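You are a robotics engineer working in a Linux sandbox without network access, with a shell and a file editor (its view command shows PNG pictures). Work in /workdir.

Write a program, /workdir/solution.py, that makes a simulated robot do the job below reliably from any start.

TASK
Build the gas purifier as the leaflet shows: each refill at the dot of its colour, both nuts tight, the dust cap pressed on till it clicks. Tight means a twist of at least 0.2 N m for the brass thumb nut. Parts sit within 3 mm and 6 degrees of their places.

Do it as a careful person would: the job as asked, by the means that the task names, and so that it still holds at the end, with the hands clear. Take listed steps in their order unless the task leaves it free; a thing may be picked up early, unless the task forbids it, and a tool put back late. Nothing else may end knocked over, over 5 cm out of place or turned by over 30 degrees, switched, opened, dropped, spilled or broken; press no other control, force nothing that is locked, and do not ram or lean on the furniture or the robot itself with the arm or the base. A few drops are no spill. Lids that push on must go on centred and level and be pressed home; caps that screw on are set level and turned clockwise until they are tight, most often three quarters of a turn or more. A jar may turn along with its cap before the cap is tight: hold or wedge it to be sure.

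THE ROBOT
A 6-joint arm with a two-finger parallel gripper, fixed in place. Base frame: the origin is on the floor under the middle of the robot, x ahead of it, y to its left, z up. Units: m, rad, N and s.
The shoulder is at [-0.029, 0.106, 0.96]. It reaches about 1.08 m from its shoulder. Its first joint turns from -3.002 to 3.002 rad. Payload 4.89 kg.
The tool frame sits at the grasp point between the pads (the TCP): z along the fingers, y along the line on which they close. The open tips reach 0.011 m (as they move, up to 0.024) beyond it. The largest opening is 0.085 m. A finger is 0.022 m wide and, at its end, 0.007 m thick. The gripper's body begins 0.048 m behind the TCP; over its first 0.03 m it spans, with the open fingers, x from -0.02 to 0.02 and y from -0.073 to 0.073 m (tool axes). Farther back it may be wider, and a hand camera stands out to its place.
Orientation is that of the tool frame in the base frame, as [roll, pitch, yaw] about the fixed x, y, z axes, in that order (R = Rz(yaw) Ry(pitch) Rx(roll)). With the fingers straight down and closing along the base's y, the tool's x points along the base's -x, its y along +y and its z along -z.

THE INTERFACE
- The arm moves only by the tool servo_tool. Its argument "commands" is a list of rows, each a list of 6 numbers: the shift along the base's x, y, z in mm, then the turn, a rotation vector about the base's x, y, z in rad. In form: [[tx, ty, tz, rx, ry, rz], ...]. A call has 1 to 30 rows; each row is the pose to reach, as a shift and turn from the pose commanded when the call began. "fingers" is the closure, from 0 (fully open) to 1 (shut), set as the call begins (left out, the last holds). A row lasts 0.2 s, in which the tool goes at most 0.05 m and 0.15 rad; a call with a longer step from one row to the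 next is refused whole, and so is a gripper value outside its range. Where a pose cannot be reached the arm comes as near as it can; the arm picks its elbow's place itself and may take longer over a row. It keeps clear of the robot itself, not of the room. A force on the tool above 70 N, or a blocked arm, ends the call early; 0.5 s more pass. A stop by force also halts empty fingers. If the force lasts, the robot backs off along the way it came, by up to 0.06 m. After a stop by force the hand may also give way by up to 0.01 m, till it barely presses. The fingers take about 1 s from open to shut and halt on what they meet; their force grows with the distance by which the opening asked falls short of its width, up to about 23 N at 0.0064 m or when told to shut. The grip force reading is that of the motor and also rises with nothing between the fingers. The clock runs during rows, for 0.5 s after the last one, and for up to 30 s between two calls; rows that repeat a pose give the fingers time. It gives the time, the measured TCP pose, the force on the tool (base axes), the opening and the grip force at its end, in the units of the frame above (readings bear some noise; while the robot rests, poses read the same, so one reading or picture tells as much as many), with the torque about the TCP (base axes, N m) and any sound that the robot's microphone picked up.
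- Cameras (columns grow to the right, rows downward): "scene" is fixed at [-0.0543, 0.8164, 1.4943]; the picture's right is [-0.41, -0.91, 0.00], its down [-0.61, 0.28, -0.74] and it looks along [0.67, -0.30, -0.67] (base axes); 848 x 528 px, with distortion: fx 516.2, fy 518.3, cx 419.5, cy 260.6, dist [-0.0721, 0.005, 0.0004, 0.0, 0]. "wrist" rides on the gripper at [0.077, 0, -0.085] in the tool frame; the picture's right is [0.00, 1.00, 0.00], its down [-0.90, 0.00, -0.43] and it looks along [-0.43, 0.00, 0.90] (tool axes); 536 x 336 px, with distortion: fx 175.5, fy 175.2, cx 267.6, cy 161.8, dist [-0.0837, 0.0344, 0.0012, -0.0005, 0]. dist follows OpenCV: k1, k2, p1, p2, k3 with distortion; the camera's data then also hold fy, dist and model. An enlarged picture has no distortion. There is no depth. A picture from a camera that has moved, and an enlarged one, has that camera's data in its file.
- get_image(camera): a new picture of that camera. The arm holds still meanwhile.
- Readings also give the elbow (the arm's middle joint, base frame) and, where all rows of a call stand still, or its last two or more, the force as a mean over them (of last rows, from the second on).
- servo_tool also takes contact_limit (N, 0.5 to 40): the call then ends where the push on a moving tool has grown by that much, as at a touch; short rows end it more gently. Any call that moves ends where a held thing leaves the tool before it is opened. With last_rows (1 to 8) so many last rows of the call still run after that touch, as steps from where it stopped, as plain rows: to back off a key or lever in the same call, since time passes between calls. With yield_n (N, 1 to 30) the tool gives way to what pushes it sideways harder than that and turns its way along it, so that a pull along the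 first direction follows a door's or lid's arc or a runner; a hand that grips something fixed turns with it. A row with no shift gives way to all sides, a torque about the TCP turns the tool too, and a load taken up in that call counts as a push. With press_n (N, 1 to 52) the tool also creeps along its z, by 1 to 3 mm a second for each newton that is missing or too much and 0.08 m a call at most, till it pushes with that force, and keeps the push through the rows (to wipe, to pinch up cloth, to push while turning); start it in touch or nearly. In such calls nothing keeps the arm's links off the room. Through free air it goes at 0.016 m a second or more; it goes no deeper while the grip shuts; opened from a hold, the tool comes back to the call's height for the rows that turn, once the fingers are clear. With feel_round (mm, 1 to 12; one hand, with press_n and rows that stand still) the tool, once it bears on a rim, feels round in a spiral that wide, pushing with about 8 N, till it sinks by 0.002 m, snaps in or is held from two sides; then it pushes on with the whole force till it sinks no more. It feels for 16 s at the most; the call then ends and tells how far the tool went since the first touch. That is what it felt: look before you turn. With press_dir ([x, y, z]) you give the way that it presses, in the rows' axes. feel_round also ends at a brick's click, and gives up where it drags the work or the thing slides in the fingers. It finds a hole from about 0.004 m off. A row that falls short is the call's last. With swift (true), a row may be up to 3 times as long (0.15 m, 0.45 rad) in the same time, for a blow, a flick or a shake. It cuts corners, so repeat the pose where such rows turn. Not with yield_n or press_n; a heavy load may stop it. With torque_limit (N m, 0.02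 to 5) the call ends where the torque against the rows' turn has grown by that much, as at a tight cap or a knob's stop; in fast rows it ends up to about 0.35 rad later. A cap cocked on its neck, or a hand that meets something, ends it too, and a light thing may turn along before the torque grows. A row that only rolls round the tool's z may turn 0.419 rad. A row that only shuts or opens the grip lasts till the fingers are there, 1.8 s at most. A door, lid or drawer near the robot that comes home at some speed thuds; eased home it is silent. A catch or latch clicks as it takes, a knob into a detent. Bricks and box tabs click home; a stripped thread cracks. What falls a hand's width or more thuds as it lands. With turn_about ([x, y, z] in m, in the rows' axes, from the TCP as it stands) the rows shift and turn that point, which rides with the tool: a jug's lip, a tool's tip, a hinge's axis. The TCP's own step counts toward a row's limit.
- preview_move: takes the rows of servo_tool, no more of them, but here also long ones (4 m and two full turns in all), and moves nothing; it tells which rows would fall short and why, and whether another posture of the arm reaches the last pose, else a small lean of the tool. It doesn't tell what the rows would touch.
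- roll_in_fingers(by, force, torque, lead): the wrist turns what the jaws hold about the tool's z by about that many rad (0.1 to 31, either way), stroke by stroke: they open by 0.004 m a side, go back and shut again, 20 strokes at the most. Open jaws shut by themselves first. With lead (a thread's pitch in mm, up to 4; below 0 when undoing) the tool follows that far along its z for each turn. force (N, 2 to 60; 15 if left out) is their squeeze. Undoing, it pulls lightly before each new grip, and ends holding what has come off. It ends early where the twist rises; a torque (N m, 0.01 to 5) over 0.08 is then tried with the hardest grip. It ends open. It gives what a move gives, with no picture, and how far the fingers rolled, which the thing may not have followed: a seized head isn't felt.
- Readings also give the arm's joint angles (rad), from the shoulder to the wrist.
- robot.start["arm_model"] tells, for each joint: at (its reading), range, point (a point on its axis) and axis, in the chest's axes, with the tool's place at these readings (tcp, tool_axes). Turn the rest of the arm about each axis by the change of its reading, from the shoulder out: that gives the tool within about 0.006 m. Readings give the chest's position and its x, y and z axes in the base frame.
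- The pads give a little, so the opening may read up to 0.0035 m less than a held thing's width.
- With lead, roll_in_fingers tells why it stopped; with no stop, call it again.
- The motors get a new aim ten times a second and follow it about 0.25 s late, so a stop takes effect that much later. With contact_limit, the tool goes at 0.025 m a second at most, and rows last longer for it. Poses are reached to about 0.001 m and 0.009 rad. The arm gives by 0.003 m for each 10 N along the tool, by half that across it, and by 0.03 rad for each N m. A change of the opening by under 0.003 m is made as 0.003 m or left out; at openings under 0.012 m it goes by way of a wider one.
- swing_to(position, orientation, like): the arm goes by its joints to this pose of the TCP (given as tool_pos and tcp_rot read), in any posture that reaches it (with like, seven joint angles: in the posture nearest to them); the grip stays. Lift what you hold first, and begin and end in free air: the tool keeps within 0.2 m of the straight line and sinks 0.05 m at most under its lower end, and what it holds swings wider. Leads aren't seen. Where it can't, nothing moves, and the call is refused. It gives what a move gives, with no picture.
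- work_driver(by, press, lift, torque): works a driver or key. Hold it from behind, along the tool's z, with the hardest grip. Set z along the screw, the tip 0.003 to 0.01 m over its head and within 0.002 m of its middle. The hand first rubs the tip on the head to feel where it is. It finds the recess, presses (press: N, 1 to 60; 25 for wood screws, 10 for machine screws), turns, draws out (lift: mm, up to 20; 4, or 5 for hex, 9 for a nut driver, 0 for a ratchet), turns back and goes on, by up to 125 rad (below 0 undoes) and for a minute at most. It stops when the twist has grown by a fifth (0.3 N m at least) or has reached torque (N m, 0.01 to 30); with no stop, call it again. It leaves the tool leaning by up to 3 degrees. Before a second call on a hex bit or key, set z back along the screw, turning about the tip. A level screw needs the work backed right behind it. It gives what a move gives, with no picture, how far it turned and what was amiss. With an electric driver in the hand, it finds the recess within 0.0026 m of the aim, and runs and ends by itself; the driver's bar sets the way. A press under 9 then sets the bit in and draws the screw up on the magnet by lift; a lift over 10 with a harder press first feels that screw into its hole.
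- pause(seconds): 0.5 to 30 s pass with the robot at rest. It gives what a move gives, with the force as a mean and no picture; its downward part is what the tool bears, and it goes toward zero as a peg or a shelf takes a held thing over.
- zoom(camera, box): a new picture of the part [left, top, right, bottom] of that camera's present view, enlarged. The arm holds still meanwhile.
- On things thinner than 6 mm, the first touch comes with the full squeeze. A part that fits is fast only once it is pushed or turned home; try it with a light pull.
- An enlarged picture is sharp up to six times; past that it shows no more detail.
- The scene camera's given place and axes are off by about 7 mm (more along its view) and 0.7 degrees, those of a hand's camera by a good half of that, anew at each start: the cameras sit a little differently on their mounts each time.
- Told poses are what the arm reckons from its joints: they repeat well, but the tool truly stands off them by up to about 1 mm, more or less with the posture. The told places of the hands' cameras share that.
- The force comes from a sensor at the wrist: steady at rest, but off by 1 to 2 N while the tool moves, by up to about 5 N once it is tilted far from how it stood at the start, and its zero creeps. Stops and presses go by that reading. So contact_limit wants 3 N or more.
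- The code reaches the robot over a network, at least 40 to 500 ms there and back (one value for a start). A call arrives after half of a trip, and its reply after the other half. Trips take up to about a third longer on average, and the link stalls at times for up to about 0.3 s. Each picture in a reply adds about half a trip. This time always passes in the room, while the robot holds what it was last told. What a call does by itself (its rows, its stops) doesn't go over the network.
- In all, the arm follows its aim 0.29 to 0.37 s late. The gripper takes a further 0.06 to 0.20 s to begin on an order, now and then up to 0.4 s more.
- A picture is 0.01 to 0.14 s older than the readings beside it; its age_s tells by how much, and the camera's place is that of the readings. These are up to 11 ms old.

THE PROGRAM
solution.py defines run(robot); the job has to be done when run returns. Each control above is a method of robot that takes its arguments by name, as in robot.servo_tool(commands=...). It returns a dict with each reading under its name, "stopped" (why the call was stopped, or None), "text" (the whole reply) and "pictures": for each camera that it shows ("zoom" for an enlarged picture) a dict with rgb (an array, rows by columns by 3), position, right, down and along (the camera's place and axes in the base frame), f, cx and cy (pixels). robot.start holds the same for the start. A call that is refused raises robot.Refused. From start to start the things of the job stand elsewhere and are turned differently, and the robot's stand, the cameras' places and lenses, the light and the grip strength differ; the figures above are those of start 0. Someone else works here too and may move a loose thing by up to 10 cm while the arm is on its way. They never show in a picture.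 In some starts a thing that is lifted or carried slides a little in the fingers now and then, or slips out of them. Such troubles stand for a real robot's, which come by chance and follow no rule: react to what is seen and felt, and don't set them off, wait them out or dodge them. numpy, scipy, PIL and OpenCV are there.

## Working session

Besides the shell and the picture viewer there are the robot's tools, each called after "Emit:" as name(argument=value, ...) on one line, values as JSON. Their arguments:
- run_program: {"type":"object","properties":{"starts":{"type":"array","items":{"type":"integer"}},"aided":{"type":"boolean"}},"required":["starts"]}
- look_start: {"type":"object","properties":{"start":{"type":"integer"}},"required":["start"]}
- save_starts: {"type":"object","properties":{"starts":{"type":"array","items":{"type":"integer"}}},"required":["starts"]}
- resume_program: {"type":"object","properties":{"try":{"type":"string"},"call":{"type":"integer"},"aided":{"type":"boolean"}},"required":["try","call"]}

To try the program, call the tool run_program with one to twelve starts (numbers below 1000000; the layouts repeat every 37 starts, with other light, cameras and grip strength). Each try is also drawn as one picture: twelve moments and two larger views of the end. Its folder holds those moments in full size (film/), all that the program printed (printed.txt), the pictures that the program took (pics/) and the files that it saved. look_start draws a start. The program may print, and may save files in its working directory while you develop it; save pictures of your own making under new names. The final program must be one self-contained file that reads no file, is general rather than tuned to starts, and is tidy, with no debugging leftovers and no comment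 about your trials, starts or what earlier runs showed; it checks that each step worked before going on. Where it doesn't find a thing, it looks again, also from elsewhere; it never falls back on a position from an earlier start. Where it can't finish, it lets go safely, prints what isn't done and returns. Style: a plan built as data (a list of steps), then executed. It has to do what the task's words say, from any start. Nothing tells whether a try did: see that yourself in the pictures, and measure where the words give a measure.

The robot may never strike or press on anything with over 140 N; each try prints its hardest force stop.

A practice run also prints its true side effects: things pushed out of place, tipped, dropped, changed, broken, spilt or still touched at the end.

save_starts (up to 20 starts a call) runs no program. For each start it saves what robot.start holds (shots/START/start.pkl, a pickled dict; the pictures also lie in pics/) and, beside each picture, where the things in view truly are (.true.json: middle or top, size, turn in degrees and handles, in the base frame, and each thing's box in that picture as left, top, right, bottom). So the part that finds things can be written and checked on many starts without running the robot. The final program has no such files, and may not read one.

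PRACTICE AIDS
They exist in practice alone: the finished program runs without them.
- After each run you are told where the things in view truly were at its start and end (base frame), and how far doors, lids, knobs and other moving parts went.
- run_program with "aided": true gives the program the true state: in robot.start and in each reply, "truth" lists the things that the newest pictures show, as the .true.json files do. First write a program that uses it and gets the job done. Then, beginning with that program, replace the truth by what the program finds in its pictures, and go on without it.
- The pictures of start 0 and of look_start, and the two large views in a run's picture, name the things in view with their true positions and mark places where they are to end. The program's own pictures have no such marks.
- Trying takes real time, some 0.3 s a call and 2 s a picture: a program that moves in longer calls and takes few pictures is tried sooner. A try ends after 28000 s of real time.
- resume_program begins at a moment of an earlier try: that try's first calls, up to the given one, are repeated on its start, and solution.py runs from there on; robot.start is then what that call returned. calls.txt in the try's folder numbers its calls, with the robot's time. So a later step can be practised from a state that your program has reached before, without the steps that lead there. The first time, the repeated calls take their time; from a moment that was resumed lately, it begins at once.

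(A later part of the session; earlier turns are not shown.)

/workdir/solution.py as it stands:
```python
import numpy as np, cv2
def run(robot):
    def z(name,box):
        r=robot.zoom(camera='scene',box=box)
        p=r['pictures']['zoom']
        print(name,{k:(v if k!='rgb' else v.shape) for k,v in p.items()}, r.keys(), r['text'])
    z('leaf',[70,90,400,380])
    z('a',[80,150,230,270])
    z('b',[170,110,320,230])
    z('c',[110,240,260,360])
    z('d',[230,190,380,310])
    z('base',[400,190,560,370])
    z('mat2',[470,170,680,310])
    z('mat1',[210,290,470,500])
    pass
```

Emit:
run_program(starts=[9], aided=true)

```text
start 9: the program ran to its end; ended at 1 s after 8 calls; force stops 0; side effects: none; picture: runs/004_start9/film.png
truly, at the start (base frame, m): purifier base middle [0.602, 0.531, 0.838], turned -35.0 degrees; red seal ring middle [0.29, 0.735, 0.768], turned -45.0 degrees; bronze frit middle [0.339, 0.785, 0.768], turned -45.0 degrees; blue moisture refill middle [0.533, 0.844, 0.771], turned -75.0 degrees; clear sleeve middle [0.816, 0.489, 0.809], turned 45.0 degrees; sleeve head middle [0.771, 0.396, 0.772], turned -45.0 degrees; red seal ring middle [0.343, 0.682, 0.768], turned -45.0 degrees; bronze frit middle [0.392, 0.732, 0.768], turned -45.0 degrees; green oxygen refill middle [0.424, 0.885, 0.794], turned 138.0 degrees; clear sleeve middle [0.816, 0.598, 0.801], turned 167.0 degrees; sleeve head middle [0.824, 0.343, 0.772], turned -45.0 degrees; red seal ring middle [0.396, 0.629, 0.768], turned -45.0 degrees; bronze frit middle [0.445, 0.679, 0.768], turned -45.0 degrees; black hydrocarbon refill middle [0.456, 0.795, 0.794], turned -45.0 degrees; clear sleeve middle [0.688, 0.625, 0.801], turned 161.0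 degrees; sleeve head middle [0.897, 0.324, 0.772], turned 92.0 degrees
truly, at the end (base frame, m): purifier base middle [0.602, 0.531, 0.838], turned -35.0 degrees; red seal ring middle [0.29, 0.735, 0.768], turned -45.0 degrees; bronze frit middle [0.339, 0.785, 0.768], turned -45.0 degrees; blue moisture refill middle [0.533, 0.844, 0.771], turned -75.0 degrees; clear sleeve middle [0.816, 0.489, 0.809], turned 45.0 degrees; sleeve head middle [0.771, 0.396, 0.772], turned -45.0 degrees; red seal ring middle [0.343, 0.682, 0.768], turned -45.0 degrees; bronze frit middle [0.392, 0.732, 0.768], turned -45.0 degrees; green oxygen refill middle [0.424, 0.885, 0.794], turned 138.0 degrees; clear sleeve middle [0.816, 0.598, 0.801], turned 167.0 degrees; sleeve head middle [0.824, 0.343, 0.772], turned -45.0 degrees; red seal ring middle [0.396, 0.629, 0.768], turned -45.0 degrees; bronze frit middle [0.445, 0.679, 0.768], turned -45.0 degrees; black hydrocarbon refill middle [0.456, 0.795, 0.794], turned -45.0 degrees; clear sleeve middle [0.688, 0.625, 0.801], turned 161.0 degrees; sleeve head middle [0.897, 0.324, 0.772], turned 92.0 degrees
; it has an f, cx and cy of its own
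b {'position': array([-0.1724,  0.5771,  1.4879]), 'right': array([ 0.0619, -0.9981,  0.    ]), 'down': array([-0.6439, -0.0399, -0.7641]), 'along': array([ 0.7626,  0.0473, -0.6451]), 'f': 2582.4, 'cx': 1186.4, 'cy': 658.3, 'age_s': 0.109, 'rgb': (527, 848, 3)} dict_keys(['stopped', 'text', '4.31 times; it has an f, cx and cy of its own', 'truth', 'pictures']) 4.31 times; it has an f, cx and cy of its own
c {'position': array([-0.1724,  0.5771,  1.4879]), 'right': array([ 0.0619, -0.9981,  0.    ]), 'down': array([-0.6439, -0.0399, -0.7641]), 'along': array([ 0.7626,  0.0473, -0.6451]), 'f': 2584.2, 'cx': 1452.3, 'cy': 90.6, 'age_s': 0.085, 'rgb': (527, 848, 3)} dict_keys(['stopped', 'text', '4.31 times; it has an f, cx and cy of its own', 'truth', 'pictures']) 4.31 times; it has an f, cx and cy of its own
d {'position': array([-0.1724,  0.5771,  1.4879]), 'right': array([ 0.0619, -0.9981,  0.    ]), 'down': array([-0.6439, -0.0399, -0.7641]), 'along': array([ 0.7626,  0.0473, -0.6451]), 'f': 2617.5, 'cx': 927.7, 'cy': 310.0, 'age_s': 0.071, 'rgb': (527, 848, 3)} dict_keys(['stopped', 'text', '4.37 times; it has an f, cx and cy of its own', 'truth', 'pictures']) 4.37 times; it has an f, cx and cy of its own
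base {'position': array([-0.1724,  0.5771,  1.4879]), 'right': array([ 0.0619, -0.9981,  0.    ]), 'down': array([-0.6439, -0.0399, -0.7641]), 'along': array([ 0.7626,  0.0473, -0.6451]), 'f': 1750.0, 'cx': 245.9, 'cy': 206.5, 'age_s': 0.077, 'rgb': (527, 848, 3)} dict_keys(['stopped', 'text', '2.92 times; it has an f, cx and cy of its own', 'truth', 'pictures']) 2.92 times; it has an f, cx and cy of its own
mat2 {'position': array([-0.1724,  0.5771,  1.4879]), 'right': array([ 0.0619, -0.9981,  0.    ]), 'down': array([-0.6439, -0.0399, -0.7641]), 'along': array([ 0.7626,  0.0473, -0.6451]), 'f': 2228.5, 'cx': -162.4, 'cy': 341.3, 'age_s': 0.12, 'rgb': (527, 848, 3)} dict_keys(['stopped', 'text', '3.72 times; it has an f, cx and cy of its own', 'truth', 'pictures']) 3.72 times; it has an f, cx and cy of its own
mat1 {'position': array([-0.1724,  0.5771,  1.4879]), 'right': array([ 0.0619, -0.9981,  0.    ]), 'down': array([-0.6439, -0.0399, -0.7641]), 'along': array([ 0.7626,  0.0473, -0.6451]), 'f': 1474.3, 'cx': 624.2, 'cy': -72.3, 'age_s': 0.106, 'rgb': (527, 848, 3)} dict_keys(['stopped', 'text', '2.46 times; it has an f, cx and cy of its own', 'truth', 'pictures']) 2.46 times; it has an f, cx and cy of its own
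```

```bash
cd /workdir; ls -R runs/004_start9; cat runs/004_start9/calls.txt; python3 -c "
import cv2, numpy as np,glob
f=sorted(glob.glob('runs/004_start9/pics/*zoom*.png'))
ims=[cv2.imread(x) for x in f]
print([i.shape for i in ims])
ims=[cv2.resize(i,(848,528)) for i in ims]
cv2.imwrite('v/a.png',np.vstack([np.hstack(ims[1:3]),np.hstack(ims[3:5])]))
cv2.imwrite('v/b.png',np.vstack([np.hstack([ims[0],ims[5]]),np.hstack(ims[6:8])]))
"
```

```text
runs/004_start9:
calls.txt
film
film.png
pics
printed.txt
solution.py

runs/004_start9/film:
00_0s.png
01_0s.png
02_0s.png
03_0s.png
04_0s.png
05_0s.png
06_1s.png
07_1s.png
08_1s.png
09_1s.png
10_1s.png
11_1s.png

runs/004_start9/pics:
000_scene.json
000_scene.png
000_wrist.json
000_wrist.png
001_zoom.json
001_zoom.png
002_zoom.json
002_zoom.png
003_zoom.json
003_zoom.png
004_zoom.json
004_zoom.png
005_zoom.json
005_zoom.png
006_zoom.json
006_zoom.png
007_zoom.json
007_zoom.png
008_zoom.json
008_zoom.png
1 0.1 s zoom
2 0.2 s zoom
3 0.3 s zoom
4 0.5 s zoom
5 0.6 s zoom
6 0.7 s zoom
7 0.8 s zoom
8 0.9 s zoom
[(527, 848, 3), (527, 848, 3), (527, 848, 3), (527, 848, 3), (527, 848, 3), (527, 848, 3), (527, 848, 3), (527, 848, 3)]
```

View /workdir/v/a.png

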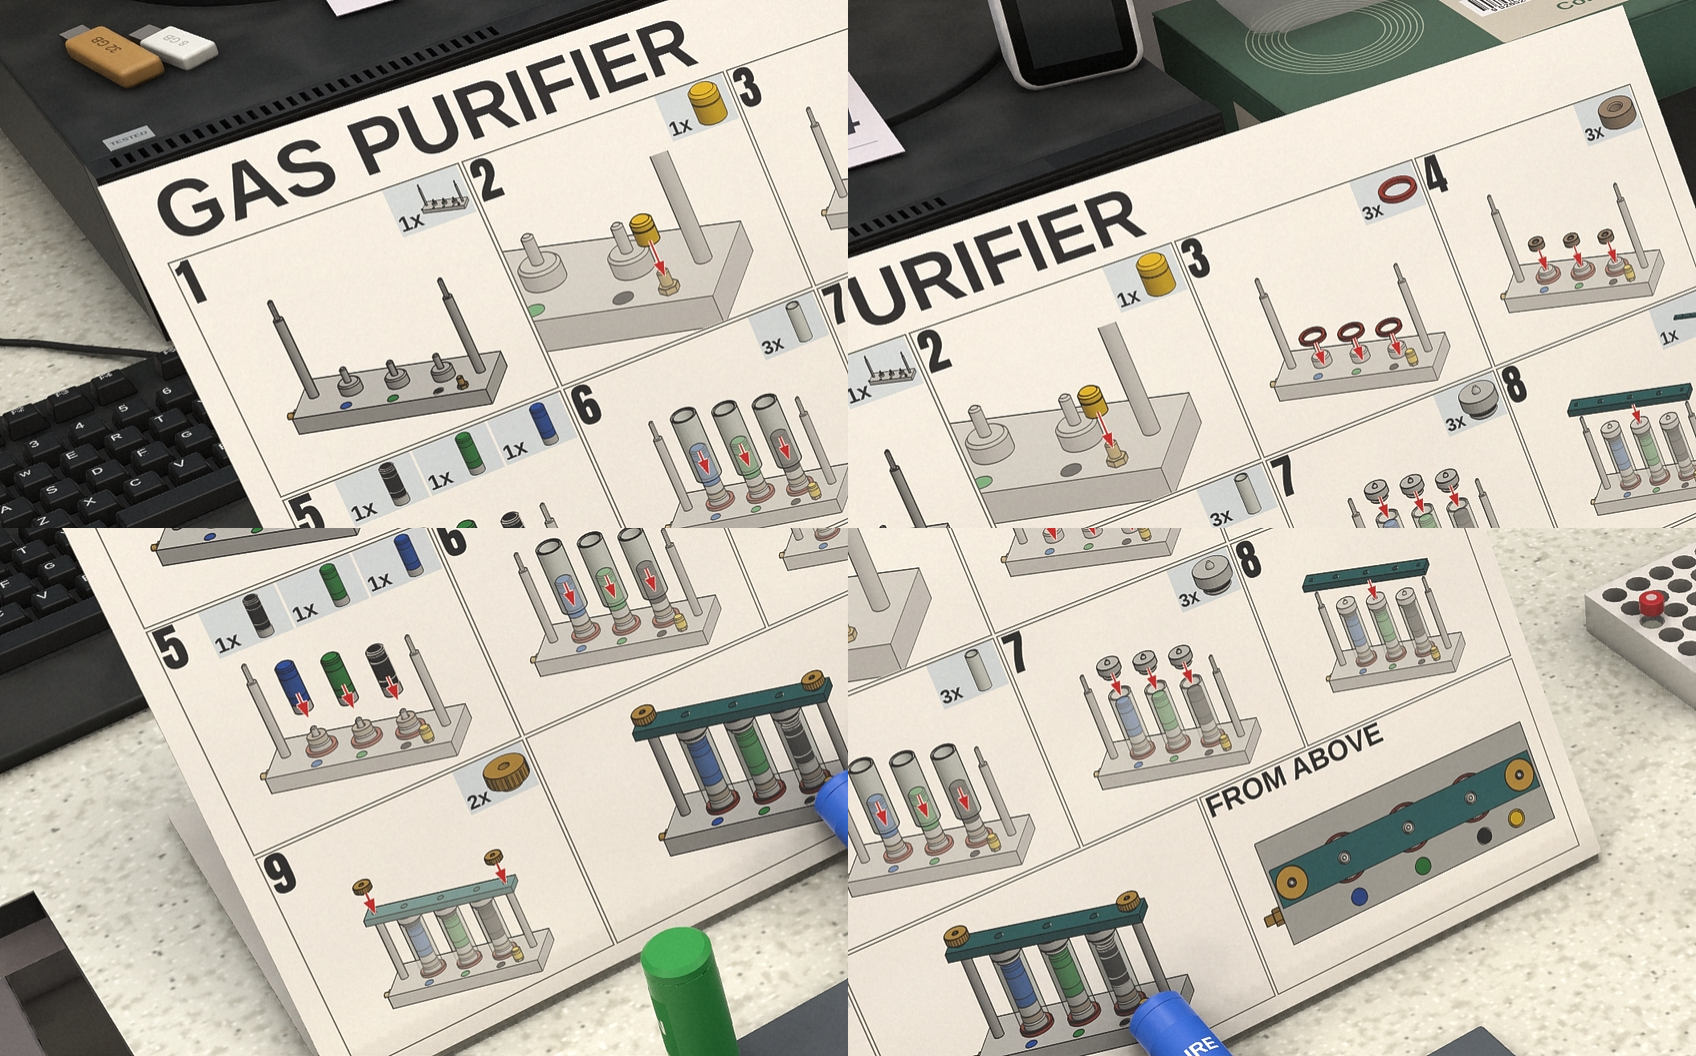

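View /workdir/v/b.png

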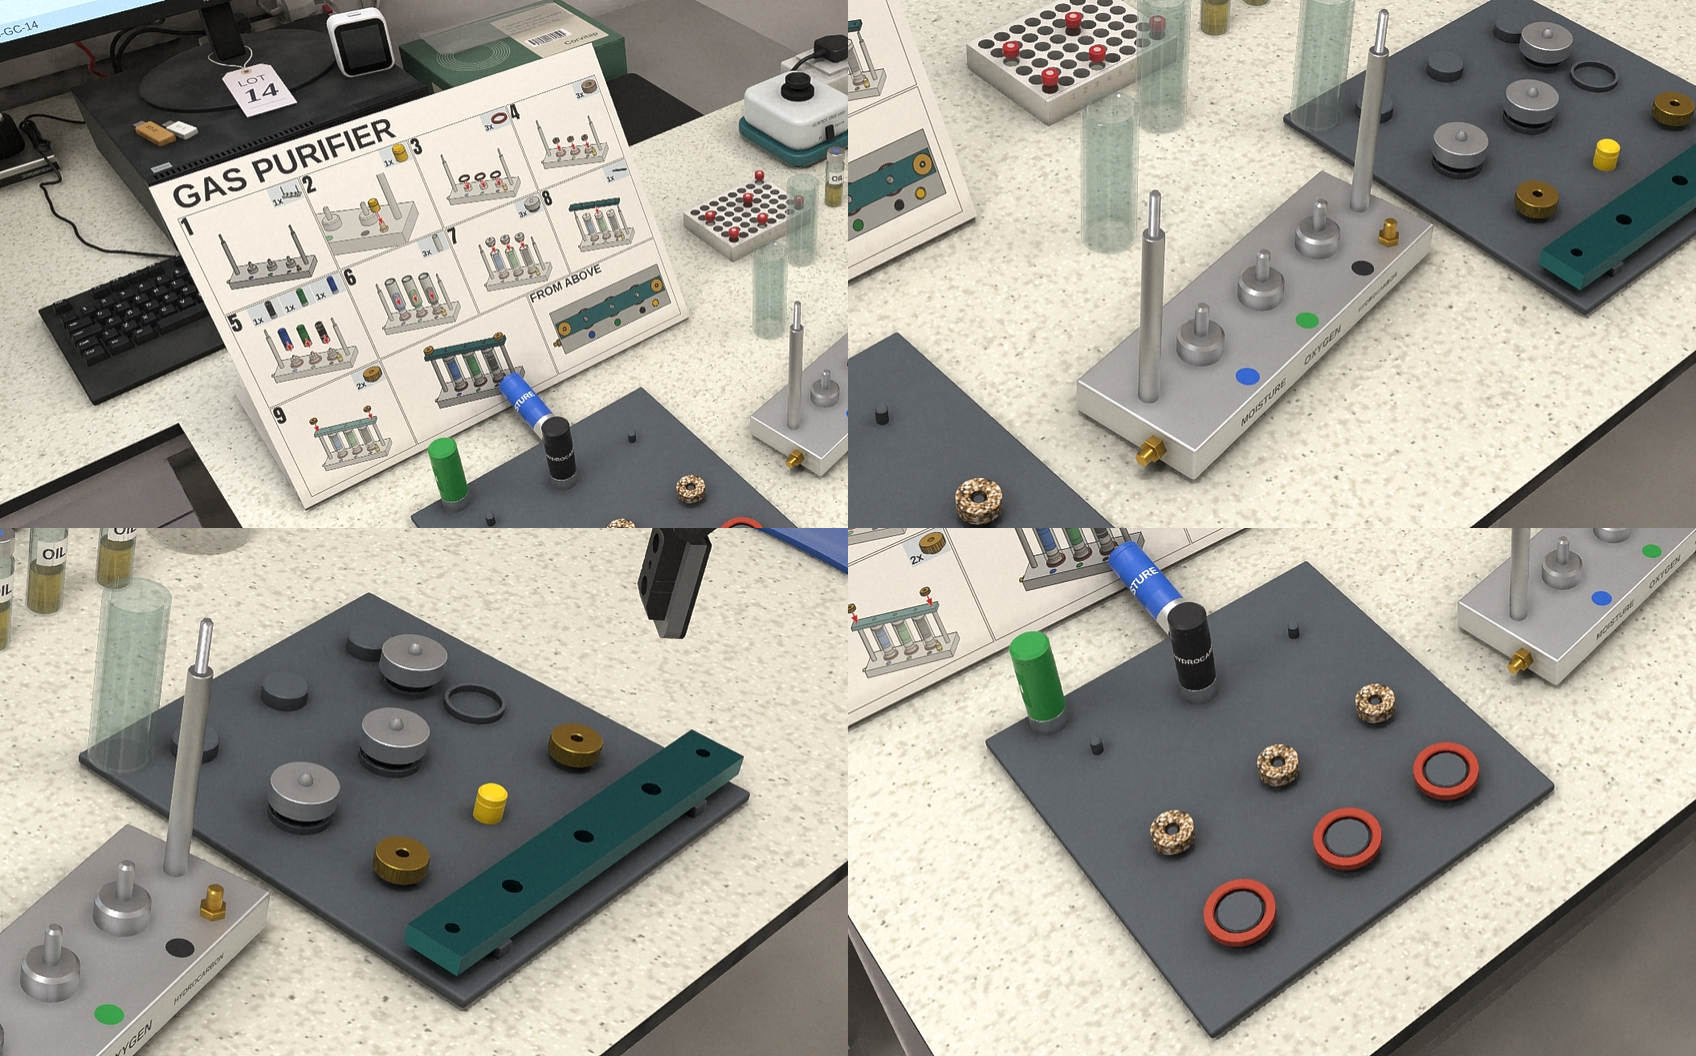

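View /workdir/runs/004_start9/film.png

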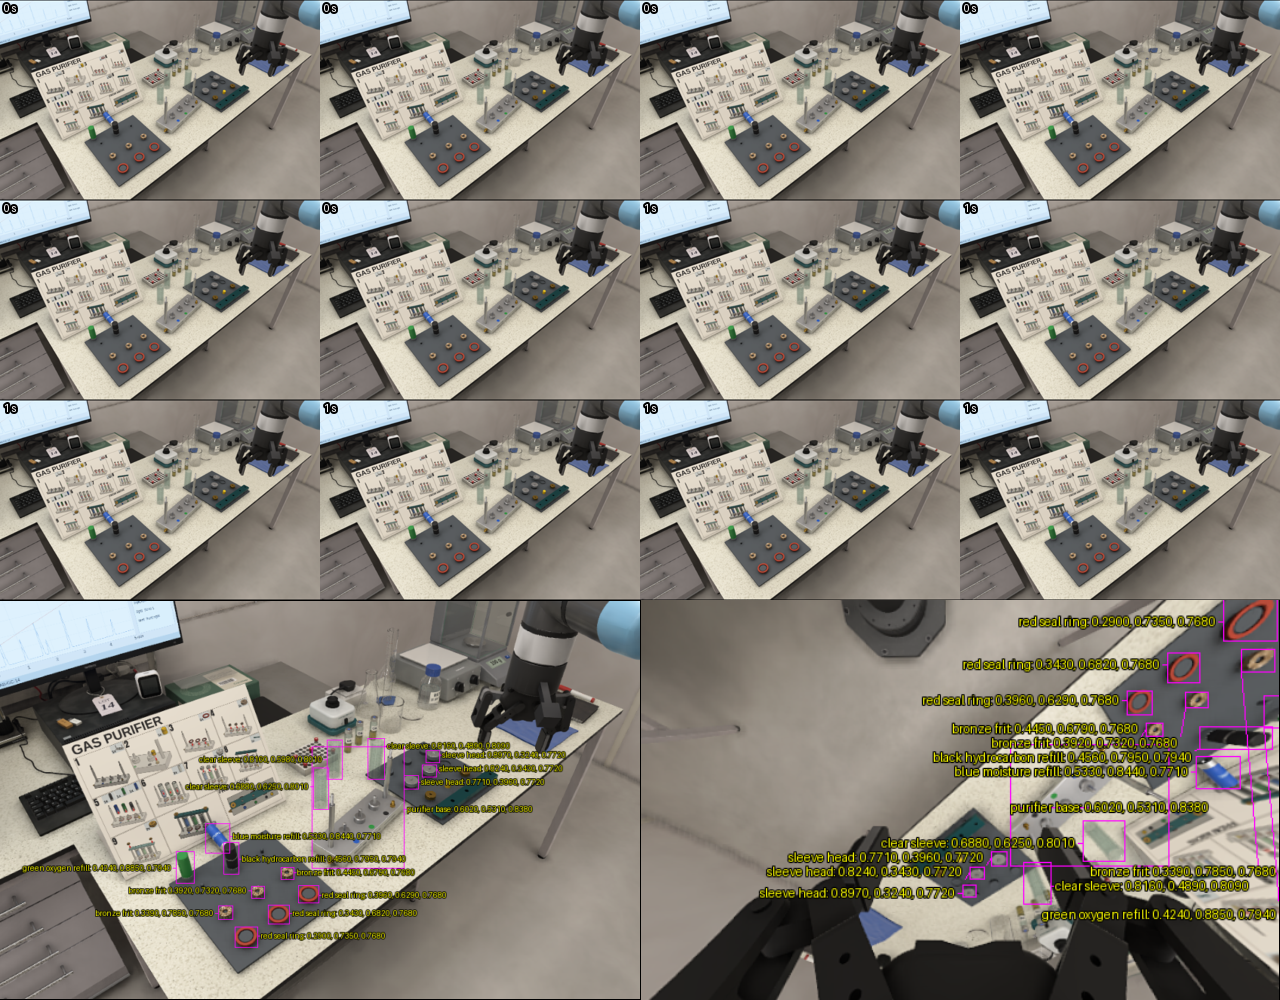

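```bash
cd /workdir; cat > rect.py <<'E'
import cv2, numpy as np, pickle, json
def proj(p,P):
    d=P-p['position']; x=d@p['right']; y=d@p['down']; z=d@p['along']
    x=x/z;y=y/z
    if 'dist' in p:
        k1,k2,p1,p2,k3=p['dist']; r=x*x+y*y; s=1+k1*r+k2*r*r+k3*r**3
        x,y=x*s+2*p1*x*y+p2*(r+2*x*x), y*s+p1*(r+2*y*y)+2*p2*x*y
    return np.stack([p['f']*x+p['cx'],p.get('fy',p['f'])*y+p['cy']],-1)
out=[]
for i in range(37):
    s=pickle.load(open(f'shots/{i}/start.pkl','rb'));p=s['pictures']['scene']
    T=json.load(open(f'shots/{i}/pics/000_scene.true.json'))['things']
    R=[t for t in T if t['name']=='red seal ring']
    o=np.array(R[1]['centre']); u=np.array(R[2]['centre'])-np.array(R[0]['centre']); u[2]=0; u/=np.linalg.norm(u); v=np.array([-u[1],u[0],0])
    U,V=np.meshgrid(np.arange(-0.25,0.95,1/560),np.arange(0.45,-0.15,-1/560))
    P=o+U[...,None]*u+V[...,None]*v; P[...,2]=0.76
    m=proj(p,P).astype(np.float32)
    im=cv2.remap(p['rgb'][...,::-1],m[...,0],m[...,1],cv2.INTER_CUBIC).copy()
    cv2.putText(im,str(i),(5,25),0,0.9,(0,0,255),2)
    out.append(im)
    print(i,o,np.degrees(np.arctan2(u[1],u[0])).round(1), [ (t['name'].split()[-1],np.round([(np.array(t['centre'])-o)@u,(np.array(t['centre'])-o)@v],3).tolist()) for t in T if t['name'] in('purifier base','clear sleeve')])
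out+= [out[0]*0]*11
for k in range(0,37,12):
    cv2.imwrite(f'v/r{k}.png',np.vstack([np.hstack(out[k+j:k+j+3]) for j in (0,3,6,9)]))
E
python3 rect.py
```

```text
0 [0.366 0.643 0.768] -48.2 [('base', [0.29, 0.138]), ('sleeve', [0.543, 0.222]), ('sleeve', [0.581, 0.316]), ('sleeve', [0.497, 0.311])]
1 [0.342 0.606 0.768] -45.8 [('base', [0.303, 0.079]), ('sleeve', [0.335, 0.286]), ('sleeve', [0.599, 0.285]), ('sleeve', [0.62, 0.202])]
2 [0.384 0.646 0.768] -45.0 [('base', [0.288, 0.096]), ('sleeve', [0.573, 0.269]), ('sleeve', [0.373, 0.224]), ('sleeve', [0.621, 0.16])]
3 [0.31  0.583 0.768] -47.2 [('base', [0.237, 0.089]), ('sleeve', [0.372, 0.221]), ('sleeve', [0.767, 0.231]), ('sleeve', [0.43, 0.255])]
4 [0.266 0.673 0.768] -46.6 [('base', [0.273, 0.091]), ('sleeve', [0.381, 0.285]), ('sleeve', [0.643, 0.268]), ('sleeve', [0.471, 0.219])]
5 [0.202 0.682 0.768] -44.7 [('base', [0.295, 0.086]), ('sleeve', [0.341, 0.256]), ('sleeve', [0.577, 0.209]), ('sleeve', [0.414, 0.227])]
6 [0.279 0.696 0.768] -45.8 [('base', [0.292, 0.095]), ('sleeve', [0.731, 0.211]), ('sleeve', [0.487, 0.266]), ('sleeve', [0.599, 0.249])]
7 [0.28  0.68  0.768] -41.8 [('base', [0.295, 0.051]), ('sleeve', [0.779, 0.115]), ('sleeve', [0.579, 0.226]), ('sleeve', [0.701, 0.217])]
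8 [0.307 0.64  0.768] -40.4 [('base', [0.297, 0.077]), ('sleeve', [0.348, 0.231]), ('sleeve', [0.586, 0.236]), ('sleeve', [0.429, 0.217])]
9 [0.343 0.682 0.768] -45.0 [('base', [0.29, 0.076]), ('sleeve', [0.471, 0.198]), ('sleeve', [0.394, 0.275]), ('sleeve', [0.284, 0.204])]
10 [0.201 0.682 0.768] -45.0 [('base', [0.296, 0.092]), ('sleeve', [0.668, 0.213]), ('sleeve', [0.606, 0.267]), ('sleeve', [0.461, 0.252])]
11 [0.199 0.674 0.768] -43.6 [('base', [0.293, 0.077]), ('sleeve', [0.358, 0.233]), ('sleeve', [0.584, 0.257]), ('sleeve', [0.717, 0.269])]
12 [0.525 0.19  0.768] -90.0 [('base', [0.309, 0.086]), ('sleeve', [0.601, 0.267]), ('sleeve', [0.749, 0.22]), ('sleeve', [0.617, 0.188])]
13 [0.202 0.612 0.768] -44.7 [('base', [0.29, 0.081]), ('sleeve', [0.524, 0.256]), ('sleeve', [0.382, 0.261]), ('sleeve', [0.643, 0.276])]
14 [0.333 0.675 0.768] -46.1 [('base', [0.297, 0.115]), ('sleeve', [0.429, 0.289]), ('sleeve', [0.388, 0.213]), ('sleeve', [0.573, 0.309])]
15 [0.277 0.547 0.768] -43.9 [('base', [0.307, 0.065]), ('sleeve', [0.608, 0.27]), ('sleeve', [0.66, 0.248]), ('sleeve', [0.493, 0.258])]
16 [0.373 0.634 0.768] -40.7 [('base', [0.268, 0.067]), ('sleeve', [0.397, 0.252]), ('sleeve', [0.5, 0.242]), ('sleeve', [0.616, 0.236])]
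17 [0.275 0.611 0.768] -40.4 [('base', [0.292, 0.075]), ('sleeve', [0.346, 0.188]), ('sleeve', [0.771, 0.132]), ('sleeve', [0.445, 0.225])]
18 [0.308 0.647 0.768] -45.0 [('base', [0.248, 0.088]), ('sleeve', [0.379, 0.245]), ('sleeve', [0.764, 0.226]), ('sleeve', [0.566, 0.276])]
19 [0.378 0.576 0.768] -45.0 [('base', [0.283, 0.124]), ('sleeve', [0.315, 0.228]), ('sleeve', [0.441, 0.262]), ('sleeve', [0.504, 0.264])]
20 [0.343 0.612 0.768] -45.0 [('base', [0.284, 0.081]), ('sleeve', [0.566, 0.262]), ('sleeve', [0.344, 0.199]), ('sleeve', [0.716, 0.238])]
21 [0.303 0.639 0.768] -43.9 [('base', [0.3, 0.079]), ('sleeve', [0.766, 0.181]), ('sleeve', [0.42, 0.259]), ('sleeve', [0.621, 0.2])]
22 [0.237 0.647 0.768] -45.0 [('base', [0.288, 0.083]), ('sleeve', [0.713, 0.257]), ('sleeve', [0.576, 0.276]), ('sleeve', [0.364, 0.278])]
23 [0.316 0.582 0.768] -47.2 [('base', [0.292, 0.087]), ('sleeve', [0.387, 0.196]), ('sleeve', [0.684, 0.264]), ('sleeve', [0.629, 0.293])]
24 [0.201 0.682 0.768] -45.0 [('base', [0.284, 0.13]), ('sleeve', [0.334, 0.233]), ('sleeve', [0.404, 0.248]), ('sleeve', [0.691, 0.182])]
25 [0.308 0.647 0.768] -45.0 [('base', [0.246, 0.081]), ('sleeve', [0.757, 0.223]), ('sleeve', [0.509, 0.26]), ('sleeve', [0.47, 0.192])]
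26 [0.272 0.612 0.768] -45.0 [('base', [0.291, 0.08]), ('sleeve', [0.398, 0.218]), ('sleeve', [0.448, 0.275]), ('sleeve', [0.752, 0.148])]
27 [0.378 0.647 0.768] -45.0 [('base', [0.293, 0.09]), ('sleeve', [0.781, 0.169]), ('sleeve', [0.259, 0.199]), ('sleeve', [0.704, 0.262])]
28 [0.308 0.576 0.768] -45.0 [('base', [0.29, 0.115]), ('sleeve', [0.291, 0.254]), ('sleeve', [0.469, 0.278]), ('sleeve', [0.755, 0.18])]
29 [0.225 0.559 0.768] -43.6 [('base', [0.322, 0.183]), ('sleeve', [0.662, 0.218]), ('sleeve', [0.474, 0.176]), ('sleeve', [0.402, 0.193])]
30 [0.378 0.576 0.768] -45.0 [('base', [0.289, 0.12]), ('sleeve', [0.416, 0.26]), ('sleeve', [0.325, 0.274]), ('sleeve', [0.696, 0.156])]
31 [0.202 0.612 0.768] -44.7 [('base', [0.287, 0.079]), ('sleeve', [0.418, 0.242]), ('sleeve', [0.505, 0.172]), ('sleeve', [0.776, 0.139])]
32 [0.278 0.692 0.768] -42.8 [('base', [0.313, 0.053]), ('sleeve', [0.781, 0.111]), ('sleeve', [0.403, 0.247]), ('sleeve', [0.393, 0.151])]
33 [0.255 0.679 0.768] -48.8 [('base', [0.253, 0.11]), ('sleeve', [0.591, 0.312]), ('sleeve', [0.522, 0.315]), ('sleeve', [0.341, 0.251])]
34 [0.272 0.682 0.768] -45.0 [('base', [0.301, 0.076]), ('sleeve', [0.216, 0.213]), ('sleeve', [0.562, 0.275]), ('sleeve', [0.359, 0.265])]
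35 [0.308 0.647 0.768] -45.0 [('base', [0.279, 0.121]), ('sleeve', [0.457, 0.155]), ('sleeve', [0.498, 0.246]), ('sleeve', [0.407, 0.213])]
36 [0.237 0.647 0.768] -45.0 [('base', [0.341, 0.096]), ('sleeve', [0.52, 0.278]), ('sleeve', [0.585, 0.276]), ('sleeve', [0.718, 0.262])]
```

View /workdir/v/r12.png

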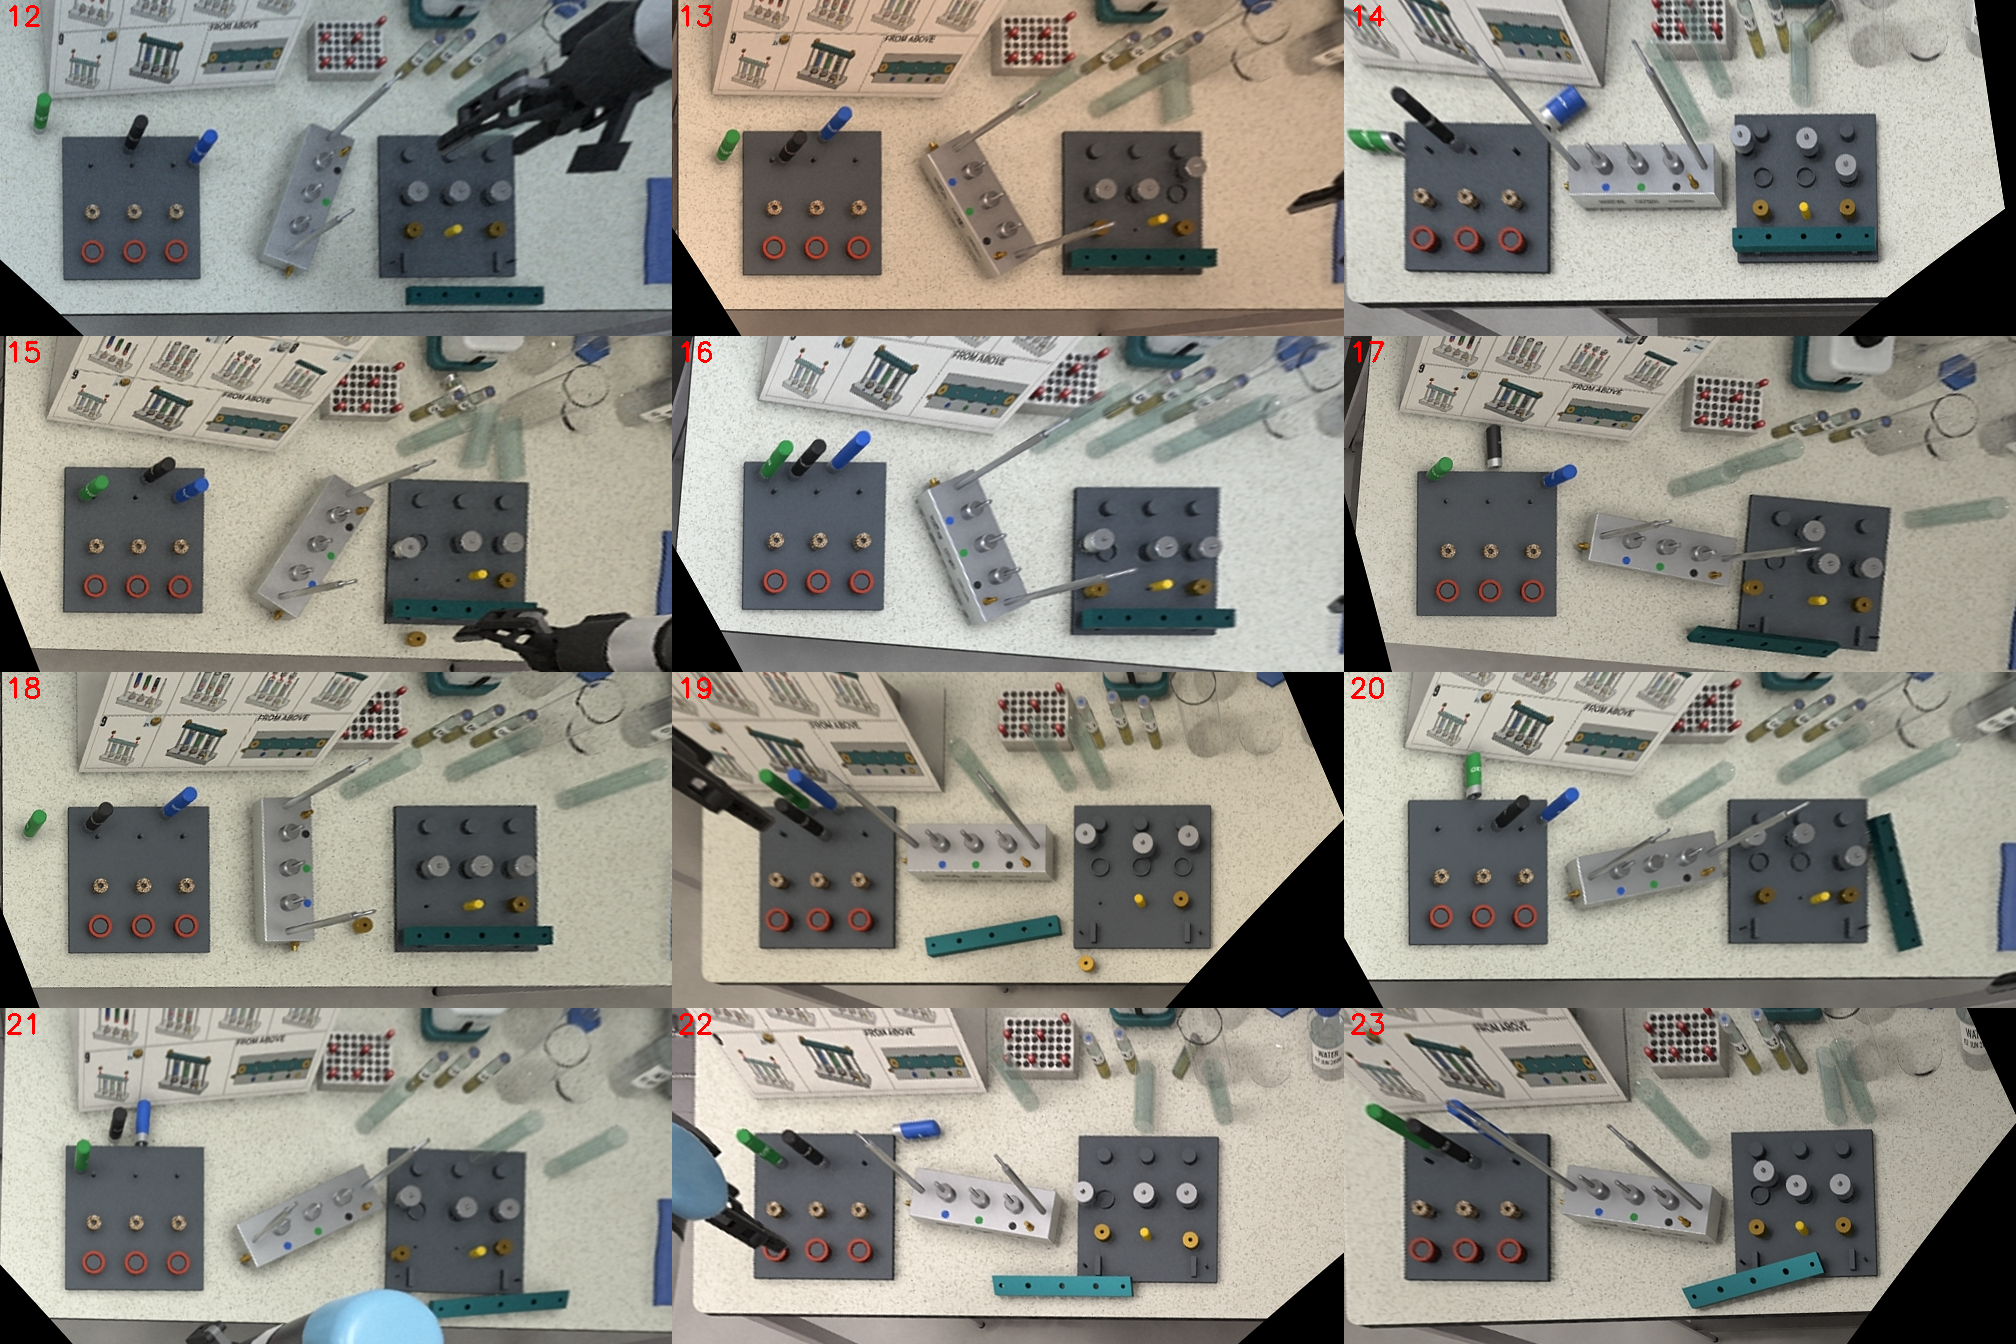

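View /workdir/v/r24.png

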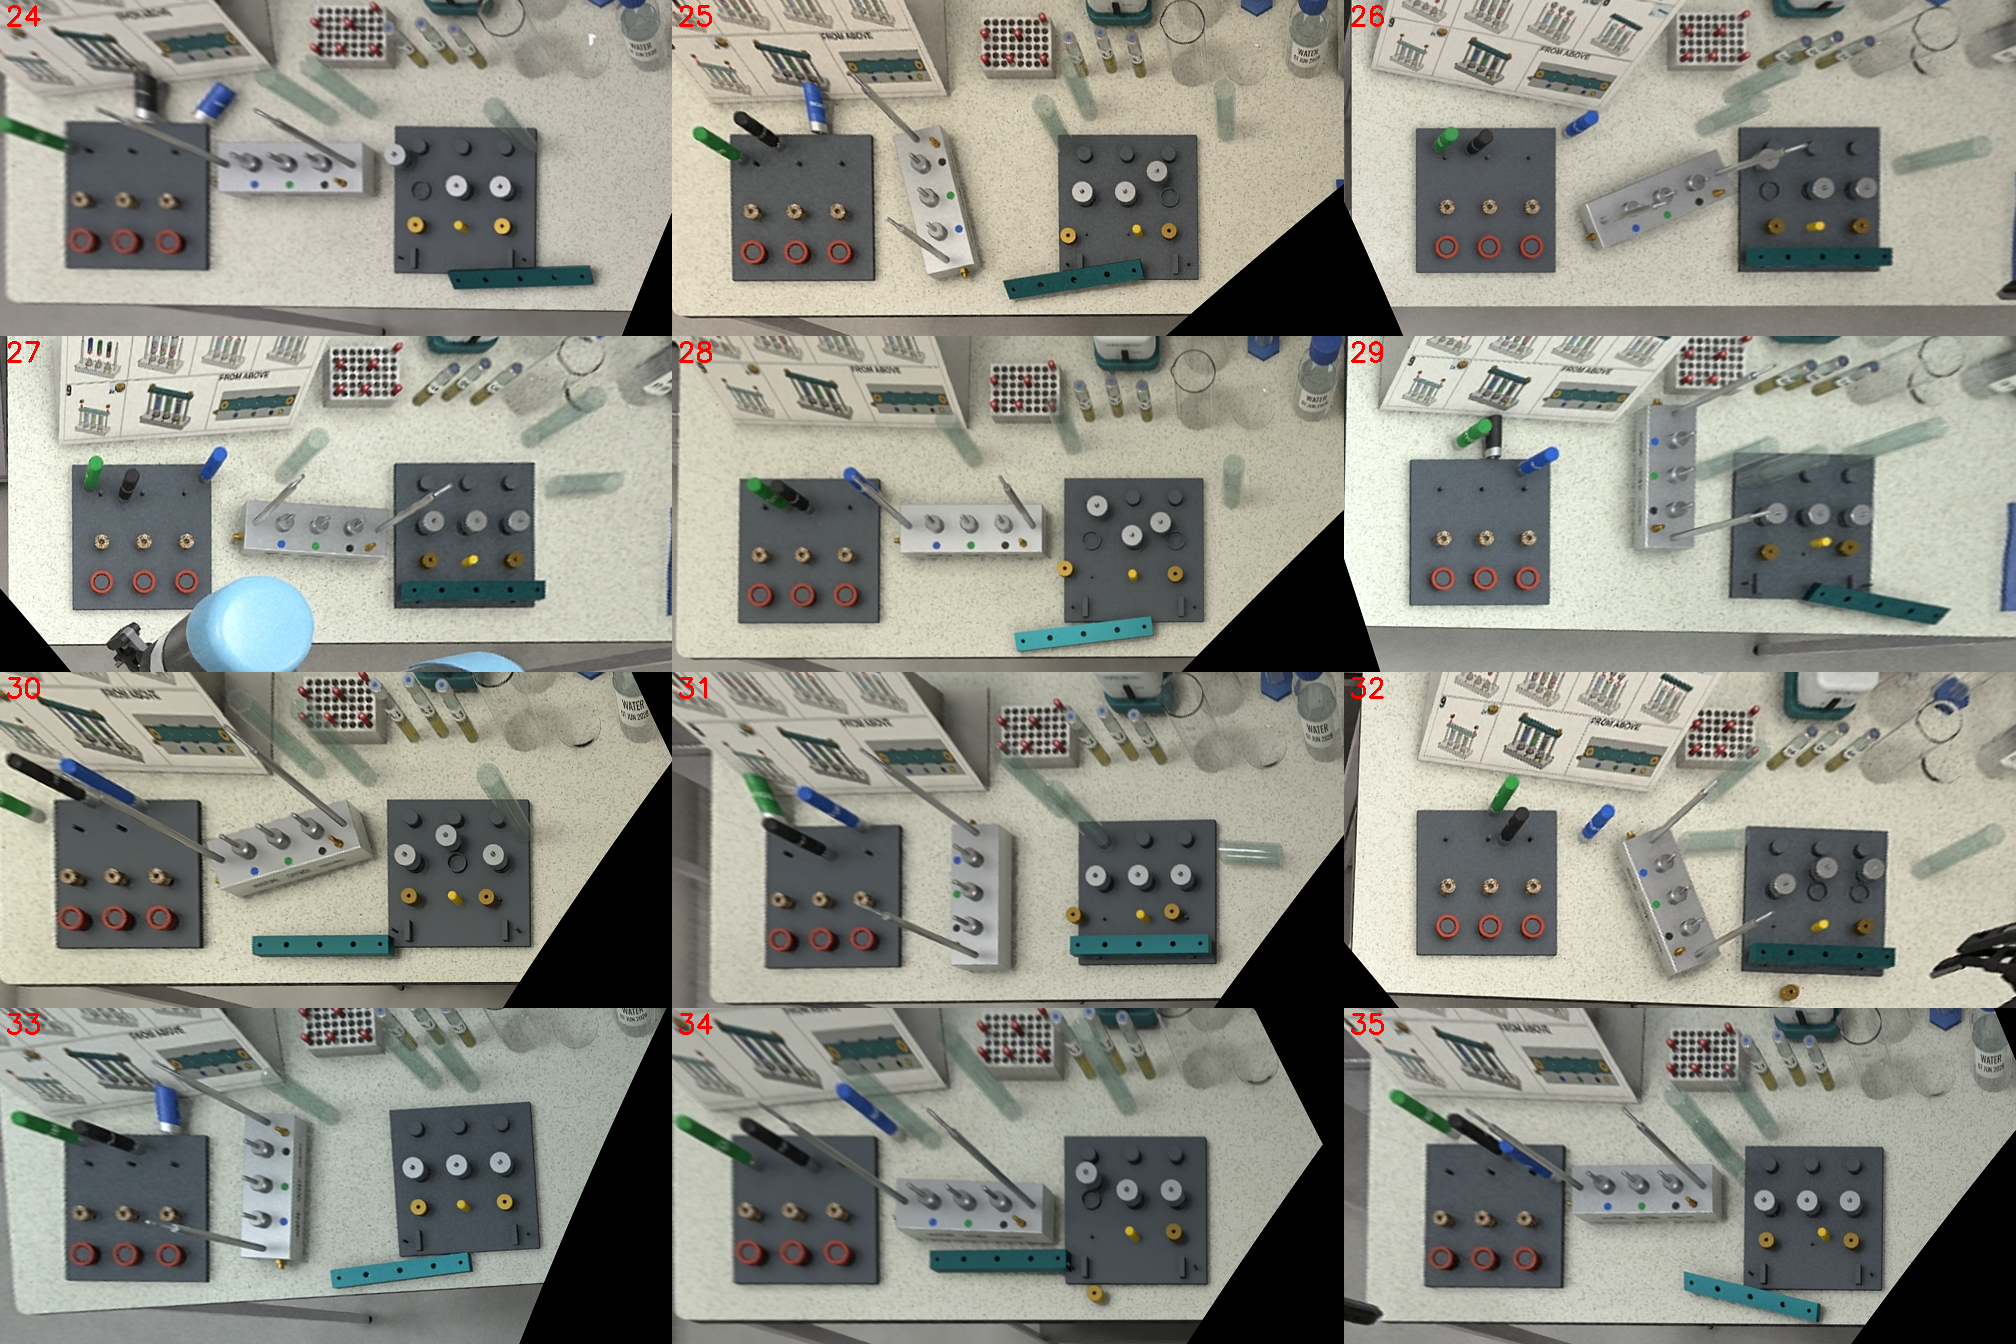

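```bash
cd /workdir; mkdir -p src; cat > src/explore_lib.py <<'E'
import numpy as np, cv2, time, pickle
from scipy.spatial.transform import Rotation as Rot
def Rz(a): return Rot.from_rotvec([0,0,a]).as_matrix()
def down(az):
    x=np.array([np.cos(az),np.sin(az),0]); z=np.array([0,0,-1.]); return np.stack([x,np.cross(z,x),z],1)
class A:
    def __init__(s,robot):
        s.r=robot; s.take(robot.start); s.cp,s.cR=s.p.copy(),s.R.copy(); s.log=[]
    def take(s,r):
        s.last=r; s.p=np.array(r['tool_pos']); s.R=Rot.from_euler('xyz',r['tcp_rot']).as_matrix()
    def move(s,p,R=None,step=0.045,fingers=None,hold=1,**kw):
        p=np.array(p,float); R=s.cR if R is None else R
        while True:
            d=p-s.cp; w=Rot.from_matrix(R@s.cR.T).as_rotvec()
            n=max(1,int(np.ceil(max(np.linalg.norm(d)/step,np.linalg.norm(w)/0.14))))
            m=min(n,30-hold)
            rows=[list(np.r_[d*1000*k/n,w*k/n]) for k in range(1,m+1)]
            rows+=[rows[-1]]*hold
            if fingers is not None: kw['fingers']=fingers
            t0=time.time()
            r=s.r.servo_tool(commands=[[float(x) for x in a] for a in rows],**kw); s.take(r); s.dt=time.time()-t0
            if r['stopped']:
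                s.cp,s.cR=s.p.copy(),s.R.copy(); return r
            s.cp=s.cp+d*m/n; s.cR=Rot.from_rotvec(w*m/n).as_matrix()@s.cR
            if m==n: return r
    def err(s): return np.round((s.p-s.cp)*1000,2), np.round(Rot.from_matrix(s.R@s.cR.T).as_rotvec()*1000,1)
    def zoom(s,cam,P,times,name=''):
        c=s.r.start['pictures'][cam]
        if cam=='wrist':
            R0=Rot.from_euler('xyz',s.r.start['tcp_rot']).as_matrix(); p0=np.array(s.r.start['tool_pos'])
            P=p0+R0@(s.R.T@(np.array(P)-s.p))
        u=proj(c,np.array(P)); h,w=c['rgb'].shape[:2]
        bw,bh=w/times/2,h/times/2
        u=np.clip(u,[bw,bh],[w-bw,h-bh])
        t0=time.time()
        r=s.r.zoom(camera=cam,box=[int(round(x)) for x in (u[0]-bw,u[1]-bh,u[0]+bw,u[1]+bh)]); s.dt=time.time()-t0
        z=dict(r['pictures']['zoom']); z.update(name=name,p=s.p,R=s.R,q=s.last['joint angles'],cam=cam,truth=r.get('truth')); s.log.append(z); return z
    def save(s): pickle.dump(s.log,open('log.pkl','wb'))
def proj(p,P):
    d=P-p['position']; x=d@p['right']; y=d@p['down']; z=d@p['along']
    x=x/z;y=y/z
    if 'dist' in p:
        k1,k2,p1,p2,k3=p['dist']; r=x*x+y*y; s=1+k1*r+k2*r*r+k3*r**3
        x,y=x*s+2*p1*x*y+p2*(r+2*x*x), y*s+p1*(r+2*y*y)+2*p2*x*y
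    return np.stack([p['f']*x+p['cx'],p.get('fy',p['f'])*y+p['cy']],-1)
E
cat src/explore_lib.py > solution.py; cat >> solution.py <<'E'
def run(robot):
    a=A(robot)
    T={}
    for t in robot.start['truth']: T.setdefault(t['name'],[]).append(np.array(t['centre']))
    r=a.move([0.3,0.4,1.05],down(np.radians(225)))
    print(r.keys(), r['pictures'].keys(), r['text'], a.dt, a.err())
    for az in (160,250,340-360+360):
        pass
    for az in (160,205,250,295):
        a.move([0.3,0.4,1.05],down(np.radians(az))); print('mv',round(a.dt,2),a.err())
        a.zoom('scene',a.p+[0,0,0.09],2.5,'grip%d'%az); print('z',a.dt)
    for name,h,zm in (('red seal ring',0.06,2.5),('bronze frit',0.06,3),('black hydrocarbon refill',0.1,2),('sleeve head',0.07,2.5),('clear sleeve',0.13,2)):
        P=T[name][0]
        az=np.arctan2(P[1],P[0])+np.pi
        back=np.array([np.cos(az),np.sin(az),0])*(0.04 if 'ref' in name or 'clear' in name else 0)
        a.move([a.cp[0],a.cp[1],1.0]); a.move([P[0]+back[0],P[1]+back[1],1.0],down(az)); r=a.move(P+back+[0,0,h]); print(name,round(a.dt,2),a.err(),r['stopped'],r['contact_force'])
        a.zoom('wrist',P,zm,name); print('z',a.dt)
    P=T['purifier base'][0].copy(); P[2]=0.78
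    a.move([a.cp[0],a.cp[1],1.0])
    for az in (160,205,250,295):
        a.move([P[0],P[1],0.97],down(np.radians(az))); print('mv',round(a.dt,2),a.err())
        a.zoom('wrist',P,2,'base')
    a.save()
E
```

```text
(no output)
```

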